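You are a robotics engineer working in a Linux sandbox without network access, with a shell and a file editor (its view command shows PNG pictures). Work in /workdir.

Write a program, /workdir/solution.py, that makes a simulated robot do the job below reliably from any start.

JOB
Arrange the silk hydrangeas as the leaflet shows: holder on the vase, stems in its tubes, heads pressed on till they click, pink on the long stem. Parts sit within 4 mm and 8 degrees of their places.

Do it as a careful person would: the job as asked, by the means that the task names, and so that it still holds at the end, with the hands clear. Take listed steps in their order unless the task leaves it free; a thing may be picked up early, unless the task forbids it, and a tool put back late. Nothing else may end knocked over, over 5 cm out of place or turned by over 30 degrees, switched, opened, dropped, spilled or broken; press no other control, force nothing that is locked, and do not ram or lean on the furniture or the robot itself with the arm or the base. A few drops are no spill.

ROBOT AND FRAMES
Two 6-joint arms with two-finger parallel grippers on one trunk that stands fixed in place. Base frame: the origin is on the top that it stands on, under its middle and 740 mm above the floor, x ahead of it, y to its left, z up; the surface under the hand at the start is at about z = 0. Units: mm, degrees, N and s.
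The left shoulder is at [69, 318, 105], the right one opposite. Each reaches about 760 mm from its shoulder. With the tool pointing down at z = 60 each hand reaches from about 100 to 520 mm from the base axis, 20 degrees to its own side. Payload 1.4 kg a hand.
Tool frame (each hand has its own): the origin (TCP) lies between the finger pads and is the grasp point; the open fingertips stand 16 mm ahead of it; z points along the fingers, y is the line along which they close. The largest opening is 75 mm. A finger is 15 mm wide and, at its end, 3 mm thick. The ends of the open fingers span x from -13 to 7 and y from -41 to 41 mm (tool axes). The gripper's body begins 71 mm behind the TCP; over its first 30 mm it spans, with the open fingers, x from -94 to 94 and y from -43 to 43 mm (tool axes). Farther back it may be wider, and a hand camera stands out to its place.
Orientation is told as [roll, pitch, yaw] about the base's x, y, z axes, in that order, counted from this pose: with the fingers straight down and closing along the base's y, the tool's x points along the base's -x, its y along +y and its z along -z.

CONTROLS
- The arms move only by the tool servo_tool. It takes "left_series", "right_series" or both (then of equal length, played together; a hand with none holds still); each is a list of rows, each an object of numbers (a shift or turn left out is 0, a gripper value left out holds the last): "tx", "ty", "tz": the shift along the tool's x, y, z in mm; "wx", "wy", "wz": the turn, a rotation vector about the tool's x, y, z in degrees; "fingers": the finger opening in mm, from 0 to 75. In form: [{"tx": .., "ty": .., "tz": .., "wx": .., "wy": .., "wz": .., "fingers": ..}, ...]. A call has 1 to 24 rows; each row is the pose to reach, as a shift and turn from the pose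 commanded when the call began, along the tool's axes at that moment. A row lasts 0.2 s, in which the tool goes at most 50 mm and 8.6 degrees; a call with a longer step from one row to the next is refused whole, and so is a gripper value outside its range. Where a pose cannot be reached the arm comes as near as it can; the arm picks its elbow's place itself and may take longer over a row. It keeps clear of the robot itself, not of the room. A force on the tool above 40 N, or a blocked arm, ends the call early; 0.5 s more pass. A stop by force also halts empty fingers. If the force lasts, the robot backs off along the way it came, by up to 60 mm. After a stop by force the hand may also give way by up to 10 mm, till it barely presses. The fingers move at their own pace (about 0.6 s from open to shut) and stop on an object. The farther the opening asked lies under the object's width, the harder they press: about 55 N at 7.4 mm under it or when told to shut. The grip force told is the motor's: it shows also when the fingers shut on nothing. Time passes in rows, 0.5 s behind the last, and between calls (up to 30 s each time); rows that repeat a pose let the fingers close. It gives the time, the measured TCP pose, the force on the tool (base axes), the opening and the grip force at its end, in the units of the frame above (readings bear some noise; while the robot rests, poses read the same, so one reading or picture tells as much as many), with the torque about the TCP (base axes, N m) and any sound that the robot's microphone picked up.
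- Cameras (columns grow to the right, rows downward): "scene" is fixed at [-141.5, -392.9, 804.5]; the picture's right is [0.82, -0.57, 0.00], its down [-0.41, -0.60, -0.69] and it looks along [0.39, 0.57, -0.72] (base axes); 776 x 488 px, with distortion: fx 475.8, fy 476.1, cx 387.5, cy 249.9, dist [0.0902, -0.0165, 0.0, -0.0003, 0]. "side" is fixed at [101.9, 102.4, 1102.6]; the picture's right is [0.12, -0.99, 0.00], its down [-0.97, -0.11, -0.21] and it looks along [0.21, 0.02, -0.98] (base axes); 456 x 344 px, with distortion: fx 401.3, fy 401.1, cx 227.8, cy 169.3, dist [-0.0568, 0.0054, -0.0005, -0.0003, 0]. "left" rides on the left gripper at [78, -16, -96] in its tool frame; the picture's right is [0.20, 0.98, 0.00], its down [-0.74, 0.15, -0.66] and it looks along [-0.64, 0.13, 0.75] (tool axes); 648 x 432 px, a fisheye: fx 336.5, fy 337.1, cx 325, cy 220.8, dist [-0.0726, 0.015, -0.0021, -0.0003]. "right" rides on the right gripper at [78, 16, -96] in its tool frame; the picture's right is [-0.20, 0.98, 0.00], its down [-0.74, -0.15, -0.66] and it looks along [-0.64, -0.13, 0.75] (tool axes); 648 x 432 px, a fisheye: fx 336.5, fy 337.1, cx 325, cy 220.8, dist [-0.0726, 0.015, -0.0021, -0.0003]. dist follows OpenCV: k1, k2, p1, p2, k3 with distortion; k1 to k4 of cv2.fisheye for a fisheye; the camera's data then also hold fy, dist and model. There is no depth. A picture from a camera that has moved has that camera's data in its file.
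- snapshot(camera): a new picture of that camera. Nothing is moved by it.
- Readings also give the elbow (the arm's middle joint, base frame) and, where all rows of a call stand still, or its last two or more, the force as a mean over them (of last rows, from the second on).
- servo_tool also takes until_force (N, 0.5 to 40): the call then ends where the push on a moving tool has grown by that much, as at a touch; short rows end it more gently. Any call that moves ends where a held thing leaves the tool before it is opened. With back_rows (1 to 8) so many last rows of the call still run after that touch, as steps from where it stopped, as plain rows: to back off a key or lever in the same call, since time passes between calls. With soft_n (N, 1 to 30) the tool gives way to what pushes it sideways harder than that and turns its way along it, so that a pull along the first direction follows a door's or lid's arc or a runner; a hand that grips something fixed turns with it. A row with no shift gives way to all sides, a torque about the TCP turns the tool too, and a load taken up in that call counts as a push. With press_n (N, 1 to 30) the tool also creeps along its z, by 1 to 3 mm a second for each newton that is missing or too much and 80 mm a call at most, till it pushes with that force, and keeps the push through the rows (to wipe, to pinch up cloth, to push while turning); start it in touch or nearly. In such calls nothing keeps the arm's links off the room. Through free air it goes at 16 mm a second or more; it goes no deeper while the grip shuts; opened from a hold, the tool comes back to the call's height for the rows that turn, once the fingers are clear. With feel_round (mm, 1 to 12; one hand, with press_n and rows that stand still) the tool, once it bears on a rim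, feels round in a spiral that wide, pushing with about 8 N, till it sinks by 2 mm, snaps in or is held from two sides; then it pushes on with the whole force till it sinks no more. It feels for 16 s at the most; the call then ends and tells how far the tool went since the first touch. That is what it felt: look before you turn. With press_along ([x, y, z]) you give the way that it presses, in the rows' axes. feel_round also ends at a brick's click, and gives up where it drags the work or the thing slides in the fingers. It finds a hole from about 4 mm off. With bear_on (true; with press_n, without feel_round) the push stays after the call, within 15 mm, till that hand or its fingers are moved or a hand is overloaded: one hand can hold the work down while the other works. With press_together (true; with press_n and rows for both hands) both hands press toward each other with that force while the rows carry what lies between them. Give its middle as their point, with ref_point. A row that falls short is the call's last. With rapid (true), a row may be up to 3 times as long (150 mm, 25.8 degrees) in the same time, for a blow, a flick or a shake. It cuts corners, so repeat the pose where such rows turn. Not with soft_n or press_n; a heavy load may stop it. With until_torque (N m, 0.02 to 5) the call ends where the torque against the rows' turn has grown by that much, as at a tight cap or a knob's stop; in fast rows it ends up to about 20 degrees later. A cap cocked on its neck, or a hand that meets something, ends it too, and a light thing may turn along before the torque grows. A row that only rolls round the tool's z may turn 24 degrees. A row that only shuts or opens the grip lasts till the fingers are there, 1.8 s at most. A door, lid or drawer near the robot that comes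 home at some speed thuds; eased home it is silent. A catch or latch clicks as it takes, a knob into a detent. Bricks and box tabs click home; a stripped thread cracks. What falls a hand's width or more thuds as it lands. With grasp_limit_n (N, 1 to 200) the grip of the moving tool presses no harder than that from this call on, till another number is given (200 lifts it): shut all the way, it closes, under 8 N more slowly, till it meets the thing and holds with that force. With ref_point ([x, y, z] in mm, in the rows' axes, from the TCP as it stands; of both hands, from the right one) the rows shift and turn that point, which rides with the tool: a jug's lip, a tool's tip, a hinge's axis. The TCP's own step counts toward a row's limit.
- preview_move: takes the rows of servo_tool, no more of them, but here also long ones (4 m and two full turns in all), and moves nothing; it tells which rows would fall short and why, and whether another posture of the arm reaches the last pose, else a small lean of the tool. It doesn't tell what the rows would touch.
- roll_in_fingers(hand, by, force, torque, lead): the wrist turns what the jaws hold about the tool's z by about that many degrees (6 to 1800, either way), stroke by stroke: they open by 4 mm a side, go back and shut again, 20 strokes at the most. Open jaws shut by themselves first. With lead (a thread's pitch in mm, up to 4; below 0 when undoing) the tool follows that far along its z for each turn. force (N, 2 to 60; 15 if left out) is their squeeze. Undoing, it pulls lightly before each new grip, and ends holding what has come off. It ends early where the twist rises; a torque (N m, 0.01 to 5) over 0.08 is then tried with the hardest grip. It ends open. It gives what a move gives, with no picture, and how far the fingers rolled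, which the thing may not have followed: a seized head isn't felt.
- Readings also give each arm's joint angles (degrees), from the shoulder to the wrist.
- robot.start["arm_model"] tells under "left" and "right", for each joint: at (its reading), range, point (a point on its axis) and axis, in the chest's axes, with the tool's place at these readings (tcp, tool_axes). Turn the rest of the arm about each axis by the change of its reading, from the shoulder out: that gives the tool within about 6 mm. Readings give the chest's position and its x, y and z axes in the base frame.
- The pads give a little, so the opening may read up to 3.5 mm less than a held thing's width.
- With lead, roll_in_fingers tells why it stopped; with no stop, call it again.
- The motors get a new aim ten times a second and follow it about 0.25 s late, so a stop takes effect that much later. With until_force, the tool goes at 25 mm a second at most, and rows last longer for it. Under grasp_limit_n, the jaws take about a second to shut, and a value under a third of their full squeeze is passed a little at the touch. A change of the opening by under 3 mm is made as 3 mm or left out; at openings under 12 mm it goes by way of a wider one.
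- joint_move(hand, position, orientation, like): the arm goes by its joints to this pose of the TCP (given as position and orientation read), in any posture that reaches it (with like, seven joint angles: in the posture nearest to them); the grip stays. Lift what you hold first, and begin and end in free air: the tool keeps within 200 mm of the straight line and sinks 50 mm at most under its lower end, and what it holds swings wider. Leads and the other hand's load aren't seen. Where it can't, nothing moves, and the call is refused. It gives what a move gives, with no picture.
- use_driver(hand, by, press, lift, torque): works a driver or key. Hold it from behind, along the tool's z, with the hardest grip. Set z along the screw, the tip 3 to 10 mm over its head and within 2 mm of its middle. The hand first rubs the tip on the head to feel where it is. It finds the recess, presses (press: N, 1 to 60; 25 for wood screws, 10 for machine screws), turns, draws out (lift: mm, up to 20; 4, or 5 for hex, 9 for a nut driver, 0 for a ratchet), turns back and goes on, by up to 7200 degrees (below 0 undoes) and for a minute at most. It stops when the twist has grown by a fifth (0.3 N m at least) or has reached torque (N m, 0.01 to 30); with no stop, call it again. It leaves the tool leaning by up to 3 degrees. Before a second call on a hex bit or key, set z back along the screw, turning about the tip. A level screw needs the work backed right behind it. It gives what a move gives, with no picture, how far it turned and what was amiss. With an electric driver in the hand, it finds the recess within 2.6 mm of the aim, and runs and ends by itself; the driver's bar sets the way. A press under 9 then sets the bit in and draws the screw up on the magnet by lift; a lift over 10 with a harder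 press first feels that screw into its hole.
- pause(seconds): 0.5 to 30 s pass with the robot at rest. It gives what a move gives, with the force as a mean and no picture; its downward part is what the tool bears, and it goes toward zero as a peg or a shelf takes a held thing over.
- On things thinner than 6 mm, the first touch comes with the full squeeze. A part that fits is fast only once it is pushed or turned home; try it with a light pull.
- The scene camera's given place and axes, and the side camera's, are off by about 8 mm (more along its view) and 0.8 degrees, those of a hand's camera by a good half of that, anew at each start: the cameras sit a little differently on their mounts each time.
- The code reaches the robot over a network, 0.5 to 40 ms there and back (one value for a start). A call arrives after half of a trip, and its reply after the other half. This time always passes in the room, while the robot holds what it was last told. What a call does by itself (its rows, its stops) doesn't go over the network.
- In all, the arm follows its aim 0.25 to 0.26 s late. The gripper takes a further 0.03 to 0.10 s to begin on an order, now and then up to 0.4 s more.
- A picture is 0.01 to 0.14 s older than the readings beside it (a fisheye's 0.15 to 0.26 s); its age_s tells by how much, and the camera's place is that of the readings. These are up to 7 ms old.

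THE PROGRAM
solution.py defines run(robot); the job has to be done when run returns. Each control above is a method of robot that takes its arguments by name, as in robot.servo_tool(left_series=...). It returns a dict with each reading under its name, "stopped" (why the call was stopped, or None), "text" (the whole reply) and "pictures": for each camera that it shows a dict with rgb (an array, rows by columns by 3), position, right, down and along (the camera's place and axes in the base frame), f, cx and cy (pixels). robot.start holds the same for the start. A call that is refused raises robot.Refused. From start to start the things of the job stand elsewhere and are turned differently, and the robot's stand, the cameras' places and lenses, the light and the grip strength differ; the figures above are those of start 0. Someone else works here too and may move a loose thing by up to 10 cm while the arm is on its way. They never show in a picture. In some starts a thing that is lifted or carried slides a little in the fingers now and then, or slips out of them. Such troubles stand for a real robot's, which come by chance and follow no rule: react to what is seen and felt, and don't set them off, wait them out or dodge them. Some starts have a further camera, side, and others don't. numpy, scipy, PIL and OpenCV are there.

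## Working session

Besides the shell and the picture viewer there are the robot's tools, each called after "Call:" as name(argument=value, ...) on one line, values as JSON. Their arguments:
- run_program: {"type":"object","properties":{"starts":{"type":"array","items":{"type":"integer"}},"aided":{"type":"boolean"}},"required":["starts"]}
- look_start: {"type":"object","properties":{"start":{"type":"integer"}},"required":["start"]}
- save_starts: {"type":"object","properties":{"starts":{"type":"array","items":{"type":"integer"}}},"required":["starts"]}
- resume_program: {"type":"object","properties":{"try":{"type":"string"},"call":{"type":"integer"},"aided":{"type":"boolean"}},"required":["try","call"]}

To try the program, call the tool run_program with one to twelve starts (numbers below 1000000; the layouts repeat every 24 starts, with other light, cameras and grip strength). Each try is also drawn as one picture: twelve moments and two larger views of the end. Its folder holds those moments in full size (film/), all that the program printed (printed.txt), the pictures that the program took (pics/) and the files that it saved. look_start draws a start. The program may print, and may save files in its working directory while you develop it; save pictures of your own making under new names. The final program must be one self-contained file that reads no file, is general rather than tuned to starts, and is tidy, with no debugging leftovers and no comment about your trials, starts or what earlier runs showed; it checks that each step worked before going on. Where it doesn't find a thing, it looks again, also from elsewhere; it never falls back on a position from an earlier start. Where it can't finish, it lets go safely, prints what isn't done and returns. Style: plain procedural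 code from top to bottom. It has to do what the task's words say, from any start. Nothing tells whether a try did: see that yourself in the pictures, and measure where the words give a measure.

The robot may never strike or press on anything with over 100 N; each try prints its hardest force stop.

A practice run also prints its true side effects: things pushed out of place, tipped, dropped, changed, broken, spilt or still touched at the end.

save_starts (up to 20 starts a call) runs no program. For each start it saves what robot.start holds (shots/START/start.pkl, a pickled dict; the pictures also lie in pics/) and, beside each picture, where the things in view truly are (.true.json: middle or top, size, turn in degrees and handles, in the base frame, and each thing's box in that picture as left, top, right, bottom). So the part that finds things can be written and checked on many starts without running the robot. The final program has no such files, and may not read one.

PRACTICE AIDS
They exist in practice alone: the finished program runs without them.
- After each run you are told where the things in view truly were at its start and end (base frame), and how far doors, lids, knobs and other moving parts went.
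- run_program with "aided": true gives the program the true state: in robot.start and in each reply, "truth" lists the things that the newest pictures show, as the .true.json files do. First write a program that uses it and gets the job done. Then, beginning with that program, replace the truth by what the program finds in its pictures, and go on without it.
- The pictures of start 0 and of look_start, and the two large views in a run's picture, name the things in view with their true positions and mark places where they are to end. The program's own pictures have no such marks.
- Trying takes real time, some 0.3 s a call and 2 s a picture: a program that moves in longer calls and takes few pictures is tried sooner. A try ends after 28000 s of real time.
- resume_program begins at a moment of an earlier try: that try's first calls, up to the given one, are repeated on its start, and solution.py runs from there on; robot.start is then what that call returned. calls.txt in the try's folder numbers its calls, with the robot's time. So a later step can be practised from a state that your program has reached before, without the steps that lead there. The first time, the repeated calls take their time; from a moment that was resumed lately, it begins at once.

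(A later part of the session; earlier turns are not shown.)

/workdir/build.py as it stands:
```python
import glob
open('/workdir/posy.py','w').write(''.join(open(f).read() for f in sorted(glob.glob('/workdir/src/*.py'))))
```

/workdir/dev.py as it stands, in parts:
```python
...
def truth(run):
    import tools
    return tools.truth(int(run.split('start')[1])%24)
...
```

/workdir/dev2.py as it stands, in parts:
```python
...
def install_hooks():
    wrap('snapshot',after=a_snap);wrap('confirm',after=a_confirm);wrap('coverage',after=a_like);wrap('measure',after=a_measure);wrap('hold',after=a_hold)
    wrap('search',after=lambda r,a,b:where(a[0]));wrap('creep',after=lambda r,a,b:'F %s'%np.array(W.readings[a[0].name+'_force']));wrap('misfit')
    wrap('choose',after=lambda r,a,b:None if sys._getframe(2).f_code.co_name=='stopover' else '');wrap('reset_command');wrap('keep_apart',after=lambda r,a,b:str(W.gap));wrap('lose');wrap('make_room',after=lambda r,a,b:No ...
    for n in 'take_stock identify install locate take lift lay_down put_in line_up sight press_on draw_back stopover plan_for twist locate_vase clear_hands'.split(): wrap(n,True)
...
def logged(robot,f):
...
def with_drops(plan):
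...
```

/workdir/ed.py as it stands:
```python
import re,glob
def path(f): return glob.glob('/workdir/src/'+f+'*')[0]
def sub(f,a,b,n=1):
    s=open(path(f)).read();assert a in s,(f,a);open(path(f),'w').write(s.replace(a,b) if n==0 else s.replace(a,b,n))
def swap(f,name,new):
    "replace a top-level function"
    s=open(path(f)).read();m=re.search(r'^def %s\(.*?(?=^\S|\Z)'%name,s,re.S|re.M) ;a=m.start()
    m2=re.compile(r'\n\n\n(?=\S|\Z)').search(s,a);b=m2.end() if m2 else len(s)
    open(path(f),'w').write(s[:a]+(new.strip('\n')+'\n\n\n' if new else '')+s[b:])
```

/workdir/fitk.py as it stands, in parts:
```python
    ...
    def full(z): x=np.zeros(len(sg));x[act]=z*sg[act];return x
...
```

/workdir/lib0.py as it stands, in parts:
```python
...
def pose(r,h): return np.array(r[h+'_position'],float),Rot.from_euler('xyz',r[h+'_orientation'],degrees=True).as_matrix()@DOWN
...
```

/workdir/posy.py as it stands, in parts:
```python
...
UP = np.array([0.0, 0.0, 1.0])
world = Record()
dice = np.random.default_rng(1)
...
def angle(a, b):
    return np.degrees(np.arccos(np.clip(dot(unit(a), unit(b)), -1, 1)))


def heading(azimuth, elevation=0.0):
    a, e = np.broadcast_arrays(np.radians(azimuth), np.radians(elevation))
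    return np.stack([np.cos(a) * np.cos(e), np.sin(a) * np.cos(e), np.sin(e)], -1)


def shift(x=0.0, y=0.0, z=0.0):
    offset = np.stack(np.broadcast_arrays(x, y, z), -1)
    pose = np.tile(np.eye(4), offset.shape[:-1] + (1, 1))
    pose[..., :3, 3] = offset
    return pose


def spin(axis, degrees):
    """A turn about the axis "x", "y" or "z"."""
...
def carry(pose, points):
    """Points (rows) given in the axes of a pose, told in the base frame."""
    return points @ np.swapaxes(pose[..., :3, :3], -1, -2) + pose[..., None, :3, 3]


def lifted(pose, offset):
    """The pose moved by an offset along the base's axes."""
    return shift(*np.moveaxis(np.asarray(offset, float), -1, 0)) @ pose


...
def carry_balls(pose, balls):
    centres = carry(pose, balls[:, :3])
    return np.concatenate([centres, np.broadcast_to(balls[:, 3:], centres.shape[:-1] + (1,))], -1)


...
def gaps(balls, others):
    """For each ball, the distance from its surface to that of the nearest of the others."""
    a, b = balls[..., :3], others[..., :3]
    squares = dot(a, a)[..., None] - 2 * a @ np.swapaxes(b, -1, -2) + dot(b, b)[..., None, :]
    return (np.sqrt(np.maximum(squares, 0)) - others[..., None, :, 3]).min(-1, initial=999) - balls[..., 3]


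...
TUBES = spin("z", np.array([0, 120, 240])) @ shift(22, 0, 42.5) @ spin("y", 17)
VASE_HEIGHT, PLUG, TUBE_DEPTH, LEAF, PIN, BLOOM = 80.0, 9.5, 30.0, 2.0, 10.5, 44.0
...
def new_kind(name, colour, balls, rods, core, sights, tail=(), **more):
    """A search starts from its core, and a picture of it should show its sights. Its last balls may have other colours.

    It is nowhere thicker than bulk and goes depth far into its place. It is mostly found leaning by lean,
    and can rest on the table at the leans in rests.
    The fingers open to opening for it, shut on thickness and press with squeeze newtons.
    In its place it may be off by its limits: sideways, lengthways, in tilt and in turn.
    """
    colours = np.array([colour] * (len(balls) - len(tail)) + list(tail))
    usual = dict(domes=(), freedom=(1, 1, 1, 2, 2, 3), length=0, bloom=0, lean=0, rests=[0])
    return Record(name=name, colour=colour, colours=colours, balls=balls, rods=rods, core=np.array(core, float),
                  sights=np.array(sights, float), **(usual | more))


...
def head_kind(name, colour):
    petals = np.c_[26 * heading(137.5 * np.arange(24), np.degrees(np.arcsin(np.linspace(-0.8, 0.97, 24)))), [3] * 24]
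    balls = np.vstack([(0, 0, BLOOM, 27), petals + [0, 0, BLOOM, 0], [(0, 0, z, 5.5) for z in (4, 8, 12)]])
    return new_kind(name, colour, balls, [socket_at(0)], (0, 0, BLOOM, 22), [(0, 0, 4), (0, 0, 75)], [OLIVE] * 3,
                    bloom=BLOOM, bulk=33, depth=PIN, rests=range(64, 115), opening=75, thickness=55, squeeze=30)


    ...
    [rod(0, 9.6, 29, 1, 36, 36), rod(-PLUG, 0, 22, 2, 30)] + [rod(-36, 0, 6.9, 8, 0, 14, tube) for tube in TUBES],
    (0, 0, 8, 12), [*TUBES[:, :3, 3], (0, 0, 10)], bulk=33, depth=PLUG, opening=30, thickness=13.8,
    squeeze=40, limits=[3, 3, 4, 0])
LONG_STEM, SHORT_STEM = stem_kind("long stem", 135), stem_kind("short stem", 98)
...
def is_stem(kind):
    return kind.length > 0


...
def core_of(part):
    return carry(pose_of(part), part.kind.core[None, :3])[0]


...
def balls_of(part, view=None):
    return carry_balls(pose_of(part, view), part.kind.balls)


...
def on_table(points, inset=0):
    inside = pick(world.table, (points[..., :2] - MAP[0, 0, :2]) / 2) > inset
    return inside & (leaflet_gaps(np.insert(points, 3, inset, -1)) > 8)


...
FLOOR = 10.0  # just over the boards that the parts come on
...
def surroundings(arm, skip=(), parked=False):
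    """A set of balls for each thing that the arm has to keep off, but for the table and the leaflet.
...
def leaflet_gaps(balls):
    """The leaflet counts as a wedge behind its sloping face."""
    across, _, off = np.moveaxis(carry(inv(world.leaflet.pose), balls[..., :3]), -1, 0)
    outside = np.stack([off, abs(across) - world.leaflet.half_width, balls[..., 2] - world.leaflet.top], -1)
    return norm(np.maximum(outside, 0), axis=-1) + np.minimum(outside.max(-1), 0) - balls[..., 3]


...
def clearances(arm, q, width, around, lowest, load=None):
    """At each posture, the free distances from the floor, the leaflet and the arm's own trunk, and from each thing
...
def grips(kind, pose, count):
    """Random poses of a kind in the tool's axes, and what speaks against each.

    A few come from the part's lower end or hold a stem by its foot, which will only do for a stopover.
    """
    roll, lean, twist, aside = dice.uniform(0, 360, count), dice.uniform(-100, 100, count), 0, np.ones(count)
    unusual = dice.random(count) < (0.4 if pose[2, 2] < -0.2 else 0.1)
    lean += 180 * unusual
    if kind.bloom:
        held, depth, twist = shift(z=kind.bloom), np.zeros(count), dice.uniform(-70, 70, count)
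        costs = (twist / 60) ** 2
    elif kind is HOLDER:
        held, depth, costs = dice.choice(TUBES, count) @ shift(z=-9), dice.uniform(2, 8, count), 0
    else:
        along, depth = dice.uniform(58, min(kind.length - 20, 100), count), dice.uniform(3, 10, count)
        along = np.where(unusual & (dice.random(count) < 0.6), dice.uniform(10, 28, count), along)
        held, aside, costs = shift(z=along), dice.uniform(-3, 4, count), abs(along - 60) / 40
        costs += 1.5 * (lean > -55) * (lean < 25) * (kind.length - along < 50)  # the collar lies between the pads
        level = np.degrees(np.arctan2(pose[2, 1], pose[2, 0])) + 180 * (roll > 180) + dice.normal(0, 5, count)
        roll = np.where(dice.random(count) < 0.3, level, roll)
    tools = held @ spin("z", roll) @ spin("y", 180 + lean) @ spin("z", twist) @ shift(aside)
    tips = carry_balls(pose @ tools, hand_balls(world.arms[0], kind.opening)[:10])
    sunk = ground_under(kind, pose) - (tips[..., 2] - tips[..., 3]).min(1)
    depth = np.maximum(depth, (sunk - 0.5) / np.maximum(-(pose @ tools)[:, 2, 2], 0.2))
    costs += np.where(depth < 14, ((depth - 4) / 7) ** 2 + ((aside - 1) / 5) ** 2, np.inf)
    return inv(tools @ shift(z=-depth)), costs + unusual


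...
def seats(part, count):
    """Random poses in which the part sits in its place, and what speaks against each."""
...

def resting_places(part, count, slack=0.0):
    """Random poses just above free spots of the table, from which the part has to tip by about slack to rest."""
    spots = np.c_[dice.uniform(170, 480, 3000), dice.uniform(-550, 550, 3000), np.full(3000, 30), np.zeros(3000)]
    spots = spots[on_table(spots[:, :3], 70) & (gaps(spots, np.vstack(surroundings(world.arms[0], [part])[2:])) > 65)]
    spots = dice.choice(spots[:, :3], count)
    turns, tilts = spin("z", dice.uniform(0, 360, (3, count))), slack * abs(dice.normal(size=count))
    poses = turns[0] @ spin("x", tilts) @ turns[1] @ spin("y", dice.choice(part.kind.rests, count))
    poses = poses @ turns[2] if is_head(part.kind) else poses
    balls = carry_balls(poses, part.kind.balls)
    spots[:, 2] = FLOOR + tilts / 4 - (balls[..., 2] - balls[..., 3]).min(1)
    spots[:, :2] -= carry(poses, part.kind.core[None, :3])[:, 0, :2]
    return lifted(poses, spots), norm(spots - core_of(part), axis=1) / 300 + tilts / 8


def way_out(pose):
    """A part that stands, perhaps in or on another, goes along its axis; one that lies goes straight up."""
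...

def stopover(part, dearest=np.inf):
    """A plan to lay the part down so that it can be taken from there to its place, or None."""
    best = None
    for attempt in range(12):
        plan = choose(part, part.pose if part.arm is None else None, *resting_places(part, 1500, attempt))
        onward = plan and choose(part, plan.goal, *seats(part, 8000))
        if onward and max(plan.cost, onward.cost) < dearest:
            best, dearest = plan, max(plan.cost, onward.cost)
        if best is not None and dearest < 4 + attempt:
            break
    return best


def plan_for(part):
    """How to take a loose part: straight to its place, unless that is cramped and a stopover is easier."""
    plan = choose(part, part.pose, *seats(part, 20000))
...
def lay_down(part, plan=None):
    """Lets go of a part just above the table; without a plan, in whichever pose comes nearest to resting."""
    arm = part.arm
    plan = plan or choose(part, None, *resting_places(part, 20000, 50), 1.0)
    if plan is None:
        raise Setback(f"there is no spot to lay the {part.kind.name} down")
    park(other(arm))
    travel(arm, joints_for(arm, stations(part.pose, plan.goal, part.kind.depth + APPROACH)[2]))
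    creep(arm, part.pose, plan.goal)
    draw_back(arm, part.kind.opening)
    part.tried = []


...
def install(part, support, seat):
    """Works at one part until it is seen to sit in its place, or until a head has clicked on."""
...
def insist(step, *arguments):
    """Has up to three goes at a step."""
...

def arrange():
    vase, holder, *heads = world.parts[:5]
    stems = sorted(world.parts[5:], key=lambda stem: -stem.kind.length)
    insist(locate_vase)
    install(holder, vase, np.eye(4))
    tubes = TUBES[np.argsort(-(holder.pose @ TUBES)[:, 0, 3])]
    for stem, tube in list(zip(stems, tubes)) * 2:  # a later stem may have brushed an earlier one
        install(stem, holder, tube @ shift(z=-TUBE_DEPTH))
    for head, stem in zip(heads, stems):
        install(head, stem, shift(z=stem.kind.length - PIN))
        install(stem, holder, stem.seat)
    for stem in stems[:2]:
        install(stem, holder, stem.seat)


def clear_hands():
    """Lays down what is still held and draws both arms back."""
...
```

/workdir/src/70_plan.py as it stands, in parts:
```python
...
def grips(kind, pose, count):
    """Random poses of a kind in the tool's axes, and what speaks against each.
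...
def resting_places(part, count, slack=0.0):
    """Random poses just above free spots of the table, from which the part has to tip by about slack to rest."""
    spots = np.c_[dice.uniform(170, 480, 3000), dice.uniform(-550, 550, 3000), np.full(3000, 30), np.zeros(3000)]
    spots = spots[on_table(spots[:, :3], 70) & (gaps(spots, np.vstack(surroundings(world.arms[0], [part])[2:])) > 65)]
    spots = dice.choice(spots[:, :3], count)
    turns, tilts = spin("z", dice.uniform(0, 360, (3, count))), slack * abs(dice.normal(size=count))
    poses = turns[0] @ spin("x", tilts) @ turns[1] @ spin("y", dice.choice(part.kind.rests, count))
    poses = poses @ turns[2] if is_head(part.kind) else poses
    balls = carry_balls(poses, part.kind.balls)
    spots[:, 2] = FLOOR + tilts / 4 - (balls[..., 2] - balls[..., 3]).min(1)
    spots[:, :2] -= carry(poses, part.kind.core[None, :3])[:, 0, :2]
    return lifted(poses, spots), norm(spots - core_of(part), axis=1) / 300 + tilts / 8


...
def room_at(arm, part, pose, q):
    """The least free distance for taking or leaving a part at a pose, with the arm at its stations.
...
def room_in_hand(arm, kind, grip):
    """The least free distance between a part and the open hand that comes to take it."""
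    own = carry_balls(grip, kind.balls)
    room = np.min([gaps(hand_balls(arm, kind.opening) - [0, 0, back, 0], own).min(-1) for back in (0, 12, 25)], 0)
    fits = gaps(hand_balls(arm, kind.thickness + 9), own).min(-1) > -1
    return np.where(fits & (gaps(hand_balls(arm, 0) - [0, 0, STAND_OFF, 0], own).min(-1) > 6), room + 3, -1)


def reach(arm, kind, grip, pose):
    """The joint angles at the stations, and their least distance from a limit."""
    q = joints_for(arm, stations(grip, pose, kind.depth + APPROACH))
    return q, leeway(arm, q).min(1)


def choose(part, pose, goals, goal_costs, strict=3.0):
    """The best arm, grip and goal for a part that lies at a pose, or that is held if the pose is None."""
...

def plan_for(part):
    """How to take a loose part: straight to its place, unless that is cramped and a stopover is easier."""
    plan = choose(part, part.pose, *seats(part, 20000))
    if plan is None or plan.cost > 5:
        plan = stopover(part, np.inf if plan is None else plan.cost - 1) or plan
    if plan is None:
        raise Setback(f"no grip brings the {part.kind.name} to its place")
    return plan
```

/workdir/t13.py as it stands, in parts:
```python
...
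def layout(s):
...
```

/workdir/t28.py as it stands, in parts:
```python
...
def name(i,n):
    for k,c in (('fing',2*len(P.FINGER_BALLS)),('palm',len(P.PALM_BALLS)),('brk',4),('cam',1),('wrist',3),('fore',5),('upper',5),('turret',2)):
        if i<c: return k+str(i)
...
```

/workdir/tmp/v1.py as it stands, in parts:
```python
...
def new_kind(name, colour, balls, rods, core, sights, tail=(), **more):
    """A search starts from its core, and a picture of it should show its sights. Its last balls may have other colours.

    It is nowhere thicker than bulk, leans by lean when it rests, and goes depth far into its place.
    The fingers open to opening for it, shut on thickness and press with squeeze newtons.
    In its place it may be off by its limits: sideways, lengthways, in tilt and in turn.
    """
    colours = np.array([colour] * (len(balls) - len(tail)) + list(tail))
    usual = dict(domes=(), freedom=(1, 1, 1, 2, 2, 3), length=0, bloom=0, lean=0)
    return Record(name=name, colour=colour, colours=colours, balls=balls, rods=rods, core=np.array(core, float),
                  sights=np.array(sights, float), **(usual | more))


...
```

```bash
cd /workdir && cat > t55.py <<'E'
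"Monte Carlo of the planner on scattered stems: t55.py SEED COUNT"
import sys;args=sys.argv[1:];sys.argv=sys.argv[:1];exec(open('t13.py').read())
import posy
np.set_printoptions(precision=0,suppress=True,linewidth=200)
def case(seed):
    R=np.random.default_rng(seed);s=int(R.integers(1,24));P=layout(s);T=tools.truth(s)
    board=np.array([t for t in T if 'board' in t['name'] and t['size'][2]>30][0]['centre'])
    H=P['holder'][0];H.pose=P['vase'][0].pose@np.eye(4);H.pose[:3,:3]=np.eye(3)
    st=P['long stem']+P['short stem'];k=int(R.integers(3))
    for j in range(k): st[j].pose=H.pose@TUBES[j]@shift(z=-TUBE_DEPTH)
    p=st[k];p.support,p.seat=H,TUBES[k]@shift(z=-TUBE_DEPTH)
    while True:
        u=R.random();r=spin('y',50) if u<.6 else spin('y',p.kind.rests[2]) if u<.8 else spin('y',89)@spin('z',R.choice([90,-90]))
        c=board+260*np.sqrt(R.random())*heading(R.uniform(0,360));pose=shift(c[0],c[1])@spin('z',R.uniform(0,360))@r@shift(z=-p.kind.length/2)
        b=carry_balls(pose,p.kind.balls);pose[2,3]-=(b[:,2]-b[:,3]).min()-(7 if abs(c-board)[:2].max()<100 else 0);b=carry_balls(pose,p.kind.balls)
        foot=np.array([(60,300,30,60),(60,-300,30,60)])
        if c[0]>115 and c[1]<640 and leaflet_gaps(b).min()>0 and gaps(b,np.vstack([foot]+surroundings(world.arms[0],[p],True)[2:])).min()>0: break
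    p.pose=pose;return s,p,c
if __name__=='__main__':
  for seed in (map(int,args[0].split(',')) if len(args)==1 else range(int(args[0]),int(args[0])+int(args[1]))):
    s,p,c=case(seed);t=time.time();out=[]
    near=min((gaps(balls_of(p),x).min(),n) for x,n in [(world.sockets,'socket')]+[(balls_of(q),q.kind.name) for q in world.parts if q is not p]);near=min(near,(leaflet_gaps(balls_of(p)).min(),'leaflet'))
    head='%d L%d %s %s az %.0f tilt %.0f near %.0f %s:'%(seed,s,p.kind.name,c[:2],np.degrees(np.arctan2(p.pose[1,2],p.pose[0,2])),angle(p.pose[:3,2],UP),*near);ok=False
    for _ in range(4):
        try: plan=plan_for(p)
        except Setback:
            out.append('x')
            if out.count('x')==2: break
            continue
        out.append('%s%.1f'%(plan.arm.name[0],plan.cost));p.pose=plan.goal
        if plan.goal[2,3]>85 and plan.goal[2,2]>.9: ok=True;break
    print('ok  ' if ok else 'FAIL',head,' '.join(out),'%.0fs'%(time.time()-t),flush=True)
E
(timeout 560 python t55.py 0 100 > tmp/o1.txt 2>&1 &) ; timeout 560 python t55.py 100 100 > tmp/o2.txt 2>&1; cat tmp/o1.txt tmp/o2.txt | grep -c ^ok;  cat tmp/o1.txt tmp/o2.txt | grep -E "FAIL|x |Error"
```

```text
154
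FAIL 39 L23 short stem [365. 290.] az -21 tilt 133 near 21 socket: x x 18s
FAIL 121 L7 short stem [147. 342.] az -146 tilt 50 near 103 short stem: x x 40s
```

```bash
cd /workdir && cat tmp/o1.txt tmp/o2.txt | grep -E "[lr]([7-9]|[1-9][0-9])\.[0-9]" ; cat > t56.py <<'E'
import sys;seeds=sys.argv[1];sys.argv=['','0'];exec(open('t55.py').read().replace("__name__=='__main__'","False"))
for seed in map(int,seeds.split(',')):
    s,part,c=case(seed);b=part.pose;kind=part.kind;print('case',seed)
    for arm in world.arms:
        grip,costs=grips(kind,b,30000);q,free=reach(arm,kind,grip,b);along=inv(grip)[:,2,3]
        ok=np.flatnonzero((free>3)&(costs<np.inf));print(arm.name,'finite',(costs<np.inf).sum(),'reach',len(ok))
        ok=ok[:3000];g,q,al=grip[ok],q[ok],along[ok]
        if not len(g): continue
        r1=np.concatenate([room_at(arm,part,np.broadcast_to(b,g[k:k+100].shape),q[k:k+100]) for k in range(0,len(g),100)]);r2=room_in_hand(arm,kind,g)
        print(' room',(r1>1.8).sum(),'hand',(r2>1.8).sum(),'both',((r1>1.8)&(r2>1.8)).sum())
        for k in np.argsort(-np.minimum(r1,r2))[:4]:
            c=clearances(arm,q[k],kind.opening,surroundings(arm,[part],parked=True),6).min(0);print('  ',al[k].round(),r1[k].round(1),r2[k].round(1),100*(b@inv(g[k]))[:3,2],'min at',c.argmin(),c.min().round())
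    print([choose(part,b,*resting_places(part,1500,a)) is not None for a in (0,5,10,30)])
E
python t56.py 39,121
```

```text
ok   15 L22 short stem [187. 488.] az -9 tilt 133 near 70 socket: l11.7 18s
ok   28 L16 short stem [452. 270.] az 26 tilt 50 near 33 leaflet: l8.7 10s
ok   35 L3 short stem [423. 411.] az 129 tilt 89 near 8 socket: l16.1 6s
ok   69 L2 short stem [526. 425.] az -116 tilt 89 near 12 leaflet: l8.1 r2.7 21s
ok   145 L13 short stem [393. 443.] az -43 tilt 50 near 142 socket: l8.3 9s
ok   156 L23 long stem [182. 348.] az 152 tilt 89 near 70 socket: r8.0 l4.0 13s
case 39
left finite 29575 reach 3142
 room 2201 hand 2184 both 1820
   1.0 23.7 9.4 [ 68.   2. -73.] min at 31 24.0
   58.0 21.6 9.4 [  -2.    1. -100.] min at 0 22.0
   20.0 19.4 9.4 [ 12.  76. -64.] min at 0 19.0
   3.0 12.4 9.4 [ 72. -37. -59.] min at 0 12.0
right finite 29572 reach 981
 room 103 hand 691 both 92
   24.0 14.0 9.3 [ 11.  88. -47.] min at 0 14.0
   15.0 19.2 9.3 [ -7.  73. -68.] min at 13 19.0
   15.0 22.9 9.3 [ 22.  74. -64.] min at 31 23.0
   11.0 10.2 9.2 [ -2.  88. -47.] min at 13 10.0
[True, True, True, True]
case 121
left finite 29668 reach 2765
 room 0 hand 2509 both 0
   23.0 -9.9 8.7 [-55. -21. -81.] min at 31 -10.0
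   27.0 -11.0 8.9 [-41. -44. -80.] min at 31 -11.0
   25.0 -11.9 9.2 [-48. -20. -86.] min at 31 -12.0
   20.0 -13.9 9.6 [-24. -56. -79.] min at 31 -14.0
right finite 29631 reach 3657
 room 0 hand 2955 both 0
   70.0 -0.9 9.0 [-46.  67. -58.] min at 4 -1.0
   79.0 -1.0 9.0 [-43.  83. -36.] min at 4 -24.0
   80.0 -1.0 9.2 [-26.  80. -54.] min at 4 -42.0
   83.0 -1.0 9.1 [ 15.  71. -69.] min at 4 -63.0
[False, False, False, False]
```

```bash
cd /workdir && PYTHONPATH=/workdir python - <<'E'
from ed import *
swap('70','stopover','''
def stopover(part, dearest=np.inf):
    """A plan to lay the part down, if possible so that it can be taken from there to its place; or None."""
    best = None
    for attempt in range(12):
        plan = choose(part, part.pose if part.arm is None else None, *resting_places(part, 1500, attempt))
        if plan is not None:
            onward = choose(part, plan.goal, *seats(part, 8000))
            cost = max(plan.cost, onward.cost) if onward else 50 + plan.cost - 5 * plan.goal[2, 2]
            if cost < dearest:
                best, dearest = plan, cost
        if best is not None and dearest < 4 + attempt:
            break
    return best
''')
swap('70','resting_places','''
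def resting_places(part, count, slack=0.0):
    """Random poses just above free spots of the table, from which the part has to tip by about slack to rest."""
    spots = np.c_[dice.uniform(170, 480, 3000), dice.uniform(-550, 550, 3000), np.full(3000, 30), np.zeros(3000)]
    spots = spots[on_table(spots[:, :3], 70) & (gaps(spots, np.vstack(surroundings(world.arms[0], [part])[2:])) > 65)]
    spots, leans = dice.choice(spots[:, :3], count), dice.choice(part.kind.rests, count)
    turns, tilts = spin("z", dice.uniform(0, 360, (3, count))), slack * abs(dice.normal(size=count))
    poses = turns[0] @ spin("x", tilts) @ turns[1] @ spin("y", leans)
    poses = poses if is_stem(part.kind) else poses @ turns[2]
    balls = carry_balls(poses, part.kind.balls)
    spots[:, 2] = FLOOR + tilts / 4 - (balls[..., 2] - balls[..., 3]).min(1)
    spots[:, :2] -= carry(poses, part.kind.core[None, :3])[:, 0, :2]
    costs = norm(spots - core_of(part), axis=1) / 300 + tilts / 8 + (leans - min(part.kind.rests)) / 100
    return lifted(poses, spots), costs
''')
sub('45','''(0, 0, 10)], bulk=33, depth=PLUG, opening=30, thickness=13.8,
    squeeze=40, limits=[3, 3, 4, 0])''','''(0, 0, 10)], bulk=33, depth=PLUG, rests=[0, 0, 100],
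    opening=30, thickness=13.8, squeeze=40, limits=[3, 3, 4, 0])''')
sub('45',', lean=0, rests=[0])',', lean=0)')
E
python build.py; awk 'length>120' posy.py; cat > t57.py <<'E'
"offline plans for a tumbled holder"
import sys;args=sys.argv[1:];sys.argv=sys.argv[:1];exec(open('t13.py').read())
np.set_printoptions(precision=0,suppress=True,linewidth=200)
for seed in range(int(args[0]),int(args[1])):
    R=np.random.default_rng(seed);s=int(R.integers(1,24));P=layout(s);p=P['holder'][0];p.support,p.seat=P['vase'][0],np.eye(4)
    while True:
        c=p.support.pose[:3,3]+[R.uniform(-200,80),R.uniform(-300,150),0];pose=shift(c[0],c[1])@spin('z',R.uniform(0,360))@spin('y',[108,180,90][seed%3])@spin('z',60)
        b=carry_balls(pose,p.kind.balls);pose[2,3]-=(b[:,2]-b[:,3]).min();b=carry_balls(pose,p.kind.balls)
        if c[0]>150 and gaps(b,np.vstack(surroundings(world.arms[0],[p],True)[2:])).min()>0: break
    p.pose=pose;out=['L%d %s tilt %.0f'%(s,c[:2],angle(pose[:3,2],UP))];t=time.time();ok=False
    for _ in range(5):
        try: plan=plan_for(p)
        except Setback:
            out.append('x')
            if out.count('x')==2: break
            continue
        out.append('%s%.1f>%.0f'%(plan.arm.name[0],plan.cost,angle(plan.goal[:3,2],UP)));p.pose=plan.goal
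        if plan.goal[2,3]>75 and plan.goal[2,2]>.9: ok=True;break
    print('ok  ' if ok else 'FAIL',*out,'%.0fs'%(time.time()-t),flush=True)
E
(timeout 400 python t57.py 0 12 > tmp/o1.txt 2>&1 &) ; python t55.py 39,121,15,28,35,145; wait; sleep 100; cat tmp/o1.txt
```

```text
ok   39 L23 short stem [365. 290.] az -21 tilt 133 near 21 socket: l4.5 r3.7 r4.2 27s
FAIL 121 L7 short stem [147. 342.] az -146 tilt 50 near 103 short stem: x x 50s
ok   15 L22 short stem [187. 488.] az -9 tilt 133 near 70 socket: l3.8 l4.2 7s
ok   28 L16 short stem [452. 270.] az 26 tilt 50 near 33 leaflet: l3.1 l2.4 l2.1 l2.7 11s
ok   35 L3 short stem [423. 411.] az 129 tilt 89 near 8 socket: l8.8 r3.1 r1.7 15s
ok   145 L13 short stem [393. 443.] az -43 tilt 50 near 142 socket: l2.0 l3.3 3s
ok   L20 [ 247. -110.] tilt 108 r3.0>100 r1.8>0 11s
FAIL L11 [456. -63.] tilt 180 x x 11s
ok   L20 [255. 238.] tilt 90 r4.9>101 l2.4>0 17s
ok   L19 [206.   7.] tilt 108 r4.6>0 7s
FAIL L17 [310. 318.] tilt 180 x x 11s
ok   L16 [314.  18.] tilt 90 r1.3>0 1s
ok   L11 [286.  38.] tilt 108 r2.0>0 1s
FAIL L22 [264. 300.] tilt 180 x x 11s
ok   L17 [443.  22.] tilt 90 r1.5>0 2s
ok   L10 [263. 167.] tilt 108 l2.9>0 1s
FAIL L18 [185.  23.] tilt 180 x x 9s
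ok   L4 [187.  48.] tilt 90 l1.4>0 1s
```

```bash
cd /workdir && cat > t58.py <<'E'
import sys;sys.argv=['','0'];exec(open('t55.py').read().replace("__name__=='__main__'","False"))
s,part,c=case(121);print([(p.kind.name,p.pose[:3,3]) for p in world.parts if p is not part])
E
python t58.py; (timeout 570 python t55.py 200 150 > tmp/o1.txt 2>&1 &) ; timeout 560 python t55.py 400 150 > tmp/o2.txt 2>&1; cat tmp/o1.txt tmp/o2.txt | grep -c ^ok;  cat tmp/o1.txt tmp/o2.txt | grep -E "FAIL|x |Error|[lr]([7-9]|[1-9][0-9])\.[0-9]"
```

```text
[('white head', array([ 346., -261.,   20.])), ('white head', array([ 463., -285.,   20.])), ('white head', array([ 488., -162.,   20.])), ('long stem', array([365., 211.,  94.])), ('vase', array([352., 211.,  80.])), ('short stem', array([319., 399.,   2.])), ('holder', array([352., 211.,  80.]))]
133
ok   251 L3 short stem [193. 329.] az 90 tilt 89 near 46 socket: l7.0 r3.3 7s
ok   256 L11 short stem [437. 634.] az 125 tilt 89 near 108 socket: l9.2 3s
FAIL 417 L4 short stem [140. 376.] az -138 tilt 50 near 113 socket: x x 58s
FAIL 422 L6 short stem [314. 587.] az 57 tilt 133 near 75 socket: l4.3 l4.5 l4.0 l4.3 30s
ok   433 L7 short stem [392. 334.] az -70 tilt 50 near 51 vase: l8.7 19s
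FAIL 446 L2 short stem [491. 497.] az -4 tilt 133 near 65 socket: l4.6 l4.0 l4.4 l4.4 32s
```

```bash
cd /workdir && PYTHONPATH=/workdir python - <<'E'
from ed import *
swap('70','stopover','''
def stopover(part, dearest=np.inf):
    """A plan to lay the part down, if possible so that it can be taken from there to its place; or None."""
    best = None
    for attempt, lean in enumerate(np.resize(part.kind.rests, 14)):
        plan = choose(part, part.pose if part.arm is None else None, *resting_places(part, [lean], 4000, attempt))
        if plan is not None:
            onward = choose(part, plan.goal, *seats(part, 8000))
            cost = max(plan.cost, onward.cost) if onward else 50 + plan.cost + lean / 10
            if cost < dearest:
                best, dearest = plan, cost
        if best is not None and dearest < 4 + attempt / 2:
            break
    return best
''')
sub('70','def resting_places(part, count, slack=0.0):','def resting_places(part, leans, count, slack):')
sub('70','''    spots, leans = dice.choice(spots[:, :3], count), dice.choice(part.kind.rests, count)
''','''    spots = dice.choice(spots[:, :3], count)
''')
sub('70','spin("y", leans)','spin("y", dice.choice(leans, count))')
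sub('70','''    costs = norm(spots - core_of(part), axis=1) / 300 + tilts / 8 + (leans - min(part.kind.rests)) / 100
    return lifted(poses, spots), costs
''','''    return lifted(poses, spots), norm(spots - core_of(part), axis=1) / 300 + tilts / 8
''')
sub('80','resting_places(part, 20000, 50)','resting_places(part, part.kind.rests, 20000, 50)')
sub('45','rests=[0, 0, 100]','rests=[0, 100]')
sub('45','rests=range(64, 115)','rests=[64, 90, 115]')
sub('70','''def plan_for(part):''','''def hemmed_in(part):
    """Whether other things leave no room to take a part."""
    return choose(part, part.pose, *resting_places(part, part.kind.rests, 20000, 50)) is None


def plan_for(part):''')
swap('90','arrange','''
def arrange():
    """The long stem goes in the far tube. Each stem is checked again after the later ones, which may brush it."""
    vase, holder, *heads = world.parts[:5]
    stems = sorted(world.parts[5:], key=lambda stem: -stem.kind.length)
    insist(locate_vase)
    install(holder, vase, np.eye(4))
    tubes = TUBES[np.argsort(-(holder.pose @ TUBES)[:, 0, 3])]
    for stem, tube in sorted(zip(stems, tubes), key=lambda pair: hemmed_in(pair[0])) * 2:
        install(stem, holder, tube @ shift(z=-TUBE_DEPTH))
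    for head, stem in zip(heads, stems):
        install(head, stem, shift(z=stem.kind.length - PIN))
        install(stem, holder, stem.seat)
    for stem in stems[:2]:
        install(stem, holder, stem.seat)
''')
E
grep -n "part.support" src/70_plan.py; grep -n "Record(kind=kind" src/65*
```

```text
42:    seat = part.support.pose @ part.seat
128:        neighbours = np.vstack(surroundings(arm, [part, part.support], parked=True))
124:        part = Record(kind=kind, pose=None, place=None, arm=None, tried=[], offers=0, clicked=False, done=False)
```

```bash
cd /workdir && PYTHONPATH=/workdir python - <<'E'
from ed import *
sub('65','''        part = Record(kind=kind, pose=None, place=None, arm=None, tried=[], offers=0, clicked=False, done=False)
''','''        part = Record(kind=kind, pose=None, place=None, arm=None, support=None, tried=[], offers=0,
                      clicked=False, done=False)
''')
E
python build.py; awk 'length>120' posy.py; cat >> t58.py <<'E'
for seed in (121,417,39,422): s,part,c=case(seed);t=time.time();print(seed,hemmed_in(part),time.time()-t)
E
( (python t58.py | tail -4; python t53.py 3 | head -4; python t51.py 5; python t57.py 0 6) > tmp/o1.txt 2>&1 &) ; python t55.py 39,15,28,35,145,422,446,433,256,251,69,156; sleep 60; cat tmp/o1.txt
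```

```text
ok   39 L23 short stem [365. 290.] az -21 tilt 133 near 21 socket: l8.6 l1.9 l3.5 25s
ok   15 L22 short stem [187. 488.] az -9 tilt 133 near 70 socket: l4.4 l2.2 8s
ok   28 L16 short stem [452. 270.] az 26 tilt 50 near 33 leaflet: l8.7 29s
ok   35 L3 short stem [423. 411.] az 129 tilt 89 near 8 socket: l9.9 r3.9 34s
ok   145 L13 short stem [393. 443.] az -43 tilt 50 near 142 socket: l8.4 17s
ok   422 L6 short stem [314. 587.] az 57 tilt 133 near 75 socket: l10.7 l1.7 r1.9 14s
ok   446 L2 short stem [491. 497.] az -4 tilt 133 near 65 socket: l3.3 l3.4 l8.0 r3.2 19s
ok   433 L7 short stem [392. 334.] az -70 tilt 50 near 51 vase: l8.8 21s
ok   256 L11 short stem [437. 634.] az 125 tilt 89 near 108 socket: l9.2 9s
ok   251 L3 short stem [193. 329.] az 90 tilt 89 near 46 socket: l3.8 l4.8 27s
ok   69 L2 short stem [526. 425.] az -116 tilt 89 near 12 leaflet: l5.0 l2.9 19s
ok   156 L23 long stem [182. 348.] az 152 tilt 89 near 70 socket: l7.1 l1.9 49s
121 True 11.876569747924805
417 True 10.877896547317505
39 False 1.240837812423706
422 False 0.780310869216919
[428.3 295.   64. ] [ 0.3 -0.8 -0.5] [-0.2  0.4 -0.9] vase [396.7 202.8  81.6] [627.3 151.2 130.4]
left 4.6 along 10 -> [283.1 144.8  72.4] tilt 117 | left 2.5 along 56 -> [411.2 201.6  93.8] tilt 18 12s
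left 4.8 along 5 -> [315.1 101.4  72.9] tilt 117 | left 3.1 along 63 -> [411.2 201.6  93.8] tilt 18 15s
left 4.6 along 15 -> [275.7  64.5  73.5] tilt 117 | right 2.1 along 63 -> [411.2 201.6  93.8] tilt 18 13s
Exception ignored on flushing sys.stdout:
BrokenPipeError: [Errno 32] Broken pipe
[ 421.8 -119.7   34.6] tilt 177 | right 4.5 -> [ 440.7 -110.5   56.6] tilt 115 | right 3.7 -> [404.  160.9 175.1] tilt 20 8s
[ 421.8 -119.7   34.6] tilt 177 | left 5.8 -> [261.2 218.7  56.4] tilt 115 | left 3.1 -> [404.  160.9 175.1] tilt 20 14s
[ 365.4 -256.4   34.6] tilt 78 | right 2.5 -> [404.  160.9 175.1] tilt 20 4s
[ 278.5 -126.6   34.6] tilt 149 | right 4.7 -> [ 176.8 -152.1   56.5] tilt 115 | right 2.9 -> [404.  160.9 175.1] tilt 20 22s
[ 326.8 -243.3   34.6] tilt 86 | right 2.6 -> [404.  160.9 175.1] tilt 20 3s
ok   L20 [ 247. -110.] tilt 108 r2.4>101 l2.4>0 10s
FAIL L11 [456. -63.] tilt 180 x x 48s
ok   L20 [255. 238.] tilt 90 l3.7>101 l2.2>0 20s
ok   L19 [206.   7.] tilt 108 r4.1>0 9s
ok   L17 [310. 318.] tilt 180 x l8.2>104 l2.9>0 55s
ok   L16 [314.  18.] tilt 90 r1.4>0 2s
```

```bash
cd /workdir && cat > solution.py <<'E'
import sys,os;sys.path.insert(0,'/workdir')
import dev2,posy
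def run(robot):
    n=int(os.getcwd().split('start')[-1].split('_')[0])
    if n==36: dev2.with_drops({2:.15,3:.3,4:.1})
    if n==38: dev2.with_drops({1:.5,6:.1,7:.7,2:.6})
    if n==29: dev2.with_drops({1:.2,5:.5,3:.7})
    dev2.logged(robot,posy.run)
E
grep -n "wrap('choose'" dev2.py | cut -c1-150; python -c "
import dev2;dev2.install_hooks();print('ok')"; rm -f trace.txt
```

```text
67:    wrap('choose',after=lambda r,a,b:None if sys._getframe(2).f_code.co_name=='stopover' else '');wrap('reset_command');wrap('keep_apart',after=lam
ok
```

Call:
run_program(starts=[70,56,59,61,67,36,38,29], aided=true)

```text
start 70: the program ran to its end; ended at 2020 s after 1251 calls; force stops 0; side effects: none; picture: runs/029_start70/film.png
truly, at the start (base frame, mm): posy vase middle [380.0, 207.0, 40.0], turned 2.0 degrees; stem holder middle [264.0, -87.0, 35.0], turned 171.0 degrees; long flower stem middle [428.0, 253.0, 14.0], turned 111.0 degrees; short flower stem middle [238.0, 598.0, 20.0], turned 92.0 degrees; short flower stem middle [213.0, 409.0, 26.0], turned -100.0 degrees; hydrangea head middle [283.0, -225.0, 56.0], turned -88.0 degrees; hydrangea head middle [399.0, -96.0, 56.0], turned -88.0 degrees; hydrangea head middle [403.0, -221.0, 56.0], turned -88.0 degrees; parts board middle [341.0, -158.0, 15.0], turned -88.0 degrees; parts board middle [334.0, 447.0, 17.0], turned -109.0 degrees; leaflet middle [628.0, 161.0, 133.0], turned -88.0 degrees
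truly, at the end (base frame, mm): posy vase middle [380.0, 207.0, 40.0], turned 2.0 degrees; stem holder middle [380.0, 207.0, 97.0], turned -89.0 degrees; long flower stem middle [434.0, 208.0, 151.0], turned 5.0 degrees; short flower stem middle [357.0, 250.0, 133.0], turned 116.0 degrees; short flower stem middle [354.0, 167.0, 133.0], turned -124.0 degrees; hydrangea head middle [447.0, 206.0, 245.0], turned -25.0 degrees; hydrangea head middle [352.0, 160.0, 210.0], turned -102.0 degrees; hydrangea head middle [352.0, 256.0, 210.0], turned -76.0 degrees; parts board middle [334.0, 447.0, 17.0], turned -109.0 degrees; parts board middle [341.0, -158.0, 15.0], turned -88.0 degrees
truly, parts that move: hall door lever turns from 0 (shut) to 40 (open) degrees: -0 at the start, -0 to -0 on the way, -0 at the end
The posy is finished.
calls 1251 pics 186 real 3147 robot 2699 cpu 249 mem 438

start 56: the program ran to its end; ended at 2067 s after 1349 calls; force stops 0; side effects: none; picture: runs/029_start56/film.png
truly, at the start (base frame, mm): posy vase middle [395.0, 185.0, 40.0], turned -173.0 degrees; stem holder middle [272.0, -217.0, 31.0], turned 117.0 degrees; long flower stem middle [345.0, 302.0, 31.0], turned -58.0 degrees; short flower stem middle [206.0, 621.0, 24.0], turned 174.0 degrees; short flower stem middle [188.0, 517.0, 25.0], turned 173.0 degrees; hydrangea head middle [363.0, -246.0, 56.0], turned -85.0 degrees; hydrangea head middle [472.0, -112.0, 56.0], turned -85.0 degrees; hydrangea head middle [483.0, -237.0, 56.0], turned -85.0 degrees; parts board middle [418.0, -177.0, 15.0], turned -85.0 degrees; leaflet middle [591.0, 190.0, 133.0], turned -87.0 degrees; parts board middle [319.0, 496.0, 17.0], turned -101.0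 degrees
truly, at the end (base frame, mm): posy vase middle [395.0, 185.0, 40.0], turned -173.0 degrees; stem holder middle [394.0, 186.0, 97.0], turned 149.0 degrees; short flower stem middle [373.0, 229.0, 133.0], turned 117.0 degrees; short flower stem middle [370.0, 144.0, 133.0], turned -117.0 degrees; hydrangea head middle [463.0, 184.0, 244.0], turned -50.0 degrees; hydrangea head middle [367.0, 137.0, 210.0], turned -5.0 degrees; hydrangea head middle [368.0, 234.0, 210.0], turned -21.0 degrees; parts board middle [322.0, 495.0, 17.0], turned -101.0 degrees; parts board middle [417.0, -176.0, 15.0], turned -86.0 degrees
truly, parts that move: hall door lever turns from 0 (shut) to 40 (open) degrees: -0 at the start, -0 to -0 on the way, -0 at the end
The posy is finished.
calls 1349 pics 195 real 3258 robot 2829 cpu 233 mem 445

start 59: the program ran to its end; ended at 2061 s after 1342 calls; force stops 0; side effects: none; picture: runs/029_start59/film.png
truly, at the start (base frame, mm): posy vase middle [390.0, 172.0, 40.0], turned 63.0 degrees; stem holder middle [209.0, -6.0, 31.0], turned -153.0 degrees; long flower stem middle [354.0, 567.0, 38.0], turned -165.0 degrees; short flower stem middle [239.0, 536.0, 33.0], turned -37.0 degrees; short flower stem middle [298.0, 306.0, 21.0], turned -43.0 degrees; hydrangea head middle [281.0, -130.0, 56.0], turned -99.0 degrees; hydrangea head middle [419.0, -25.0, 56.0], turned -99.0 degrees; hydrangea head middle [400.0, -149.0, 56.0], turned -99.0 degrees; parts board middle [331.0, 491.0, 17.0], turned -81.0 degrees; leaflet middle [622.0, 171.0, 133.0], turned -87.0 degrees; parts board middle [350.0, -75.0, 15.0], turned -99.0 degrees
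truly, at the end (base frame, mm): posy vase middle [390.0, 172.0, 40.0], turned 63.0 degrees; stem holder middle [389.0, 173.0, 97.0], turned -91.0 degrees; long flower stem middle [444.0, 169.0, 151.0], turned -6.0 degrees; short flower stem middle [365.0, 131.0, 133.0], turned -117.0 degrees; short flower stem middle [369.0, 216.0, 133.0], turned 114.0 degrees; hydrangea head middle [458.0, 170.0, 244.0], turned -110.0 degrees; hydrangea head middle [361.0, 125.0, 210.0], turned -125.0 degrees; hydrangea head middle [364.0, 222.0, 210.0], turned -62.0 degrees; parts board middle [331.0, 491.0, 17.0], turned -81.0 degrees
truly, parts that move: hall door lever turns from 0 (shut) to 40 (open) degrees: -0 at the start, -0 to -0 on the way, -0 at the end
The posy is finished.
calls 1342 pics 215 real 3328 robot 2908 cpu 224 mem 448

start 61: the program ran to its end; ended at 1845 s after 1139 calls; force stops 0; side effects: none; picture: runs/029_start61/film.png
truly, at the start (base frame, mm): posy vase middle [376.0, -93.0, 40.0], turned -36.0 degrees; stem holder middle [262.0, -414.0, 35.0], turned 149.0 degrees; long flower stem middle [491.0, 230.0, 34.0], turned 108.0 degrees; short flower stem middle [236.0, 234.0, 29.0], turned -169.0 degrees; short flower stem middle [193.0, 198.0, 20.0], turned 155.0 degrees; hydrangea head middle [285.0, -509.0, 56.0], turned -90.0 degrees; hydrangea head middle [405.0, -385.0, 56.0], turned -90.0 degrees; hydrangea head middle [405.0, -510.0, 56.0], turned -90.0 degrees; parts board middle [332.0, 208.0, 17.0], turned -99.0 degrees; parts board middle [345.0, -445.0, 15.0], turned -90.0 degrees; leaflet middle [612.0, -103.0, 133.0], turned -92.0 degrees
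truly, at the end (base frame, mm): posy vase middle [376.0, -93.0, 40.0], turned -36.0 degrees; stem holder middle [375.0, -93.0, 97.0], turned -89.0 degrees; long flower stem middle [430.0, -94.0, 151.0], turned -3.0 degrees; short flower stem middle [351.0, -51.0, 133.0], turned 122.0 degrees; short flower stem middle [351.0, -134.0, 134.0], turned -119.0 degrees; hydrangea head middle [444.0, -93.0, 244.0], turned 34.0 degrees; hydrangea head middle [349.0, -141.0, 210.0], turned -19.0 degrees; hydrangea head middle [346.0, -45.0, 210.0], turned -30.0 degrees; parts board middle [345.0, -445.0, 15.0], turned -90.0 degrees; parts board middle [332.0, 208.0, 17.0], turned -99.0 degrees
Trying again: the short stem lies badly in the fingers.
The posy is finished.
calls 1139 pics 181 real 2979 robot 2527 cpu 250 mem 448

start 67: the program ran to its end; ended at 1664 s after 1058 calls; force stops 0; side effects: none; picture: runs/029_start67/film.png
truly, at the start (base frame, mm): posy vase middle [340.0, -54.0, 40.0], turned -101.0 degrees; stem holder middle [298.0, -260.0, 35.0], turned 122.0 degrees; long flower stem middle [396.0, 415.0, 38.0], turned 116.0 degrees; short flower stem middle [243.0, 155.0, 21.0], turned 44.0 degrees; short flower stem middle [325.0, 238.0, 29.0], turned 135.0 degrees; hydrangea head middle [298.0, -426.0, 56.0], turned -83.0 degrees; hydrangea head middle [401.0, -288.0, 56.0], turned -83.0 degrees; hydrangea head middle [417.0, -412.0, 56.0], turned -83.0 degrees; parts board middle [320.0, 307.0, 17.0], turned -86.0 degrees; parts board middle [349.0, -354.0, 15.0], turned -83.0 degrees; leaflet middle [609.0, 4.0, 133.0], turned -90.0 degrees
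truly, at the end (base frame, mm): posy vase middle [340.0, -54.0, 40.0], turned -101.0 degrees; stem holder middle [340.0, -55.0, 97.0], turned 147.0 degrees; long flower stem middle [395.0, -61.0, 151.0], turned -8.0 degrees; short flower stem middle [313.0, -94.0, 133.0], turned -123.0 degrees; short flower stem middle [319.0, -12.0, 133.0], turned 119.0 degrees; hydrangea head middle [409.0, -60.0, 244.0], turned -35.0 degrees; hydrangea head middle [315.0, -6.0, 210.0], turned 2.0 degrees; hydrangea head middle [310.0, -101.0, 210.0], turned -31.0 degrees; parts board middle [320.0, 308.0, 17.0], turned -86.0 degrees; parts board middle [349.0, -354.0, 15.0], turned -83.0 degrees
The posy is finished.
calls 1058 pics 174 real 2761 robot 2360 cpu 213 mem 446

start 36: the program ran to its end; ended at 1384 s after 853 calls; force stops 0; side effects: none; picture: runs/029_start36/film.png
truly, at the start (base frame, mm): posy vase middle [351.0, 186.0, 40.0], turned -24.0 degrees; stem holder middle [189.0, -191.0, 27.0], turned -8.0 degrees; long flower stem middle [360.0, 353.0, 38.0], turned -151.0 degrees; short flower stem middle [245.0, 471.0, 27.0], turned 167.0 degrees; short flower stem middle [170.0, 374.0, 20.0], turned 156.0 degrees; hydrangea head middle [302.0, -204.0, 56.0], turned -87.0 degrees; hydrangea head middle [416.0, -74.0, 56.0], turned -87.0 degrees; hydrangea head middle [422.0, -199.0, 56.0], turned -87.0 degrees; parts board middle [323.0, 442.0, 17.0], turned -89.0 degrees; parts board middle [359.0, -136.0, 15.0], turned -87.0 degrees; leaflet middle [632.0, 192.0, 133.0], turned -91.0 degrees
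truly, at the end (base frame, mm): posy vase middle [274.0, 158.0, 40.0], turned -27.0 degrees; stem holder middle [273.0, 146.0, 95.0], turned -6.0 degrees; long flower stem middle [306.0, 65.0, 14.0], turned 101.0 degrees; short flower stem middle [245.0, 471.0, 27.0], turned 167.0 degrees; short flower stem middle [376.0, 63.0, 19.0], turned 162.0 degrees; hydrangea head middle [302.0, -204.0, 56.0], turned -87.0 degrees; hydrangea head middle [416.0, -74.0, 56.0], turned -87.0 degrees; hydrangea head middle [422.0, -199.0, 56.0], turned -87.0 degrees; parts board middle [323.0, 442.0, 17.0], turned -89.0 degrees; parts board middle [359.0, -136.0, 15.0], turned -87.0 degrees
truly, parts that move: hall door lever turns from 0 (shut) to 40 (open) degrees: -0 at the start, -0 to -0 on the way, -0 at the end
Trying again: the holder is not where it should be.
Trying again: no hand gets a clear view.
Trying again: no hand gets a clear view.
Trying again: no hand gets a clear view.
Trying again: no hand gets a clear view.
Trying again: no hand gets a clear view.
Trying again: no hand gets a clear view.
Trying again: no hand gets a clear view.
Trying again: no hand gets a clear view.
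Trying again: no hand gets a clear view.
Trying again: no hand gets a clear view.
Trying again: no hand gets a clear view.
Trying again: no hand gets a clear view.
Giving up: the short stem does not get into its place.
Not in place: pink head, white head, white head, short stem, short stem.
calls 853 pics 140 real 2335 robot 1965 cpu 180 mem 444

start 38: the program ran to its end; ended at 1975 s after 1103 calls; force stops 0; side effects: none; picture: runs/029_start38/film.png
truly, at the start (base frame, mm): posy vase middle [349.0, 178.0, 40.0], turned 166.0 degrees; stem holder middle [211.0, -138.0, 31.0], turned -163.0 degrees; long flower stem middle [383.0, 370.0, 38.0], turned 167.0 degrees; short flower stem middle [199.0, 307.0, 19.0], turned -81.0 degrees; short flower stem middle [271.0, 432.0, 27.0], turned -83.0 degrees; hydrangea head middle [298.0, -158.0, 56.0], turned -88.0 degrees; hydrangea head middle [413.0, -29.0, 56.0], turned -88.0 degrees; hydrangea head middle [418.0, -154.0, 56.0], turned -88.0 degrees; parts board middle [355.0, 423.0, 17.0], turned -87.0 degrees; parts board middle [356.0, -91.0, 15.0], turned -88.0 degrees; leaflet middle [625.0, 179.0, 133.0], turned -90.0 degrees
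truly, at the end (base frame, mm): posy vase middle [349.0, 178.0, 40.0], turned 166.0 degrees; stem holder middle [349.0, 178.0, 97.0], turned -90.0 degrees; long flower stem middle [404.0, 178.0, 151.0], turned 3.0 degrees; short flower stem middle [158.0, 282.0, 21.0], turned -23.0 degrees; short flower stem middle [326.0, 136.0, 133.0], turned -115.0 degrees; hydrangea head middle [298.0, -158.0, 56.0], turned -88.0 degrees; hydrangea head middle [413.0, -29.0, 56.0], turned -88.0 degrees; hydrangea head middle [418.0, -154.0, 56.0], turned -88.0 degrees; parts board middle [355.0, 423.0, 17.0], turned -87.0 degrees
truly, parts that move: hall door lever turns from 0 (shut) to 40 (open) degrees: -0 at the start, -0 to -0 on the way, -0 at the end
Trying again: dropped on purpose.
Trying again: dropped on purpose.
Trying again: dropped on purpose.
Trying again: no grip brings the short stem to its place.
Trying again: no grip brings the short stem to its place.
Trying again: no grip brings the short stem to its place.
Trying again: the left arm was stopped: out of reach.
Trying again: no grip brings the short stem to its place.
Trying again: no grip brings the short stem to its place.
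Trying again: no grip brings the short stem to its place.
Trying again: no grip brings the short stem to its place.
Trying again: no grip brings the short stem to its place.
Trying again: the left arm was stopped: out of reach.
Trying again: no grip brings the short stem to its place.
Trying again: the left arm was stopped: out of reach.
Trying again: no grip brings the short stem to its place.
Giving up: the short stem does not get into its place.
Not in place: pink head, white head, white head, short stem.
calls 1103 pics 188 real 3132 robot 2495 cpu 458 mem 438

start 29: the program ran to its end; ended at 2187 s after 1384 calls; force stops 0; side effects: none; picture: runs/029_start29/film.png
truly, at the start (base frame, mm): posy vase middle [372.0, -55.0, 40.0], turned -162.0 degrees; stem holder middle [205.0, -181.0, 32.0], turned -44.0 degrees; long flower stem middle [545.0, 321.0, 31.0], turned 8.0 degrees; short flower stem middle [160.0, 348.0, 19.0], turned 153.0 degrees; short flower stem middle [221.0, 183.0, 20.0], turned -142.0 degrees; hydrangea head middle [272.0, -329.0, 56.0], turned -94.0 degrees; hydrangea head middle [402.0, -214.0, 56.0], turned -94.0 degrees; hydrangea head middle [392.0, -339.0, 56.0], turned -94.0 degrees; parts board middle [364.0, 250.0, 17.0], turned -94.0 degrees; parts board middle [337.0, -269.0, 15.0], turned -94.0 degrees; leaflet middle [621.0, 2.0, 133.0], turned -88.0 degrees
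truly, at the end (base frame, mm): posy vase middle [324.0, -16.0, 40.0], turned -168.0 degrees; stem holder middle [324.0, -16.0, 97.0], turned 28.0 degrees; long flower stem middle [379.0, -18.0, 151.0], turned 2.0 degrees; short flower stem middle [304.0, 28.0, 133.0], turned 114.0 degrees; short flower stem middle [299.0, -57.0, 133.0], turned -118.0 degrees; hydrangea head middle [392.0, -18.0, 244.0], turned -103.0 degrees; hydrangea head middle [295.0, -63.0, 210.0], turned 76.0 degrees; hydrangea head middle [299.0, 33.0, 210.0], turned -29.0 degrees; parts board middle [337.0, -269.0, 15.0], turned -94.0 degrees; parts board middle [364.0, 250.0, 17.0], turned -94.0 degrees
Trying again: dropped on purpose.
Trying again: dropped on purpose.
Trying again: dropped on purpose.
The posy is finished.
calls 1384 pics 220 real 3493 robot 3003 cpu 292 mem 442
```

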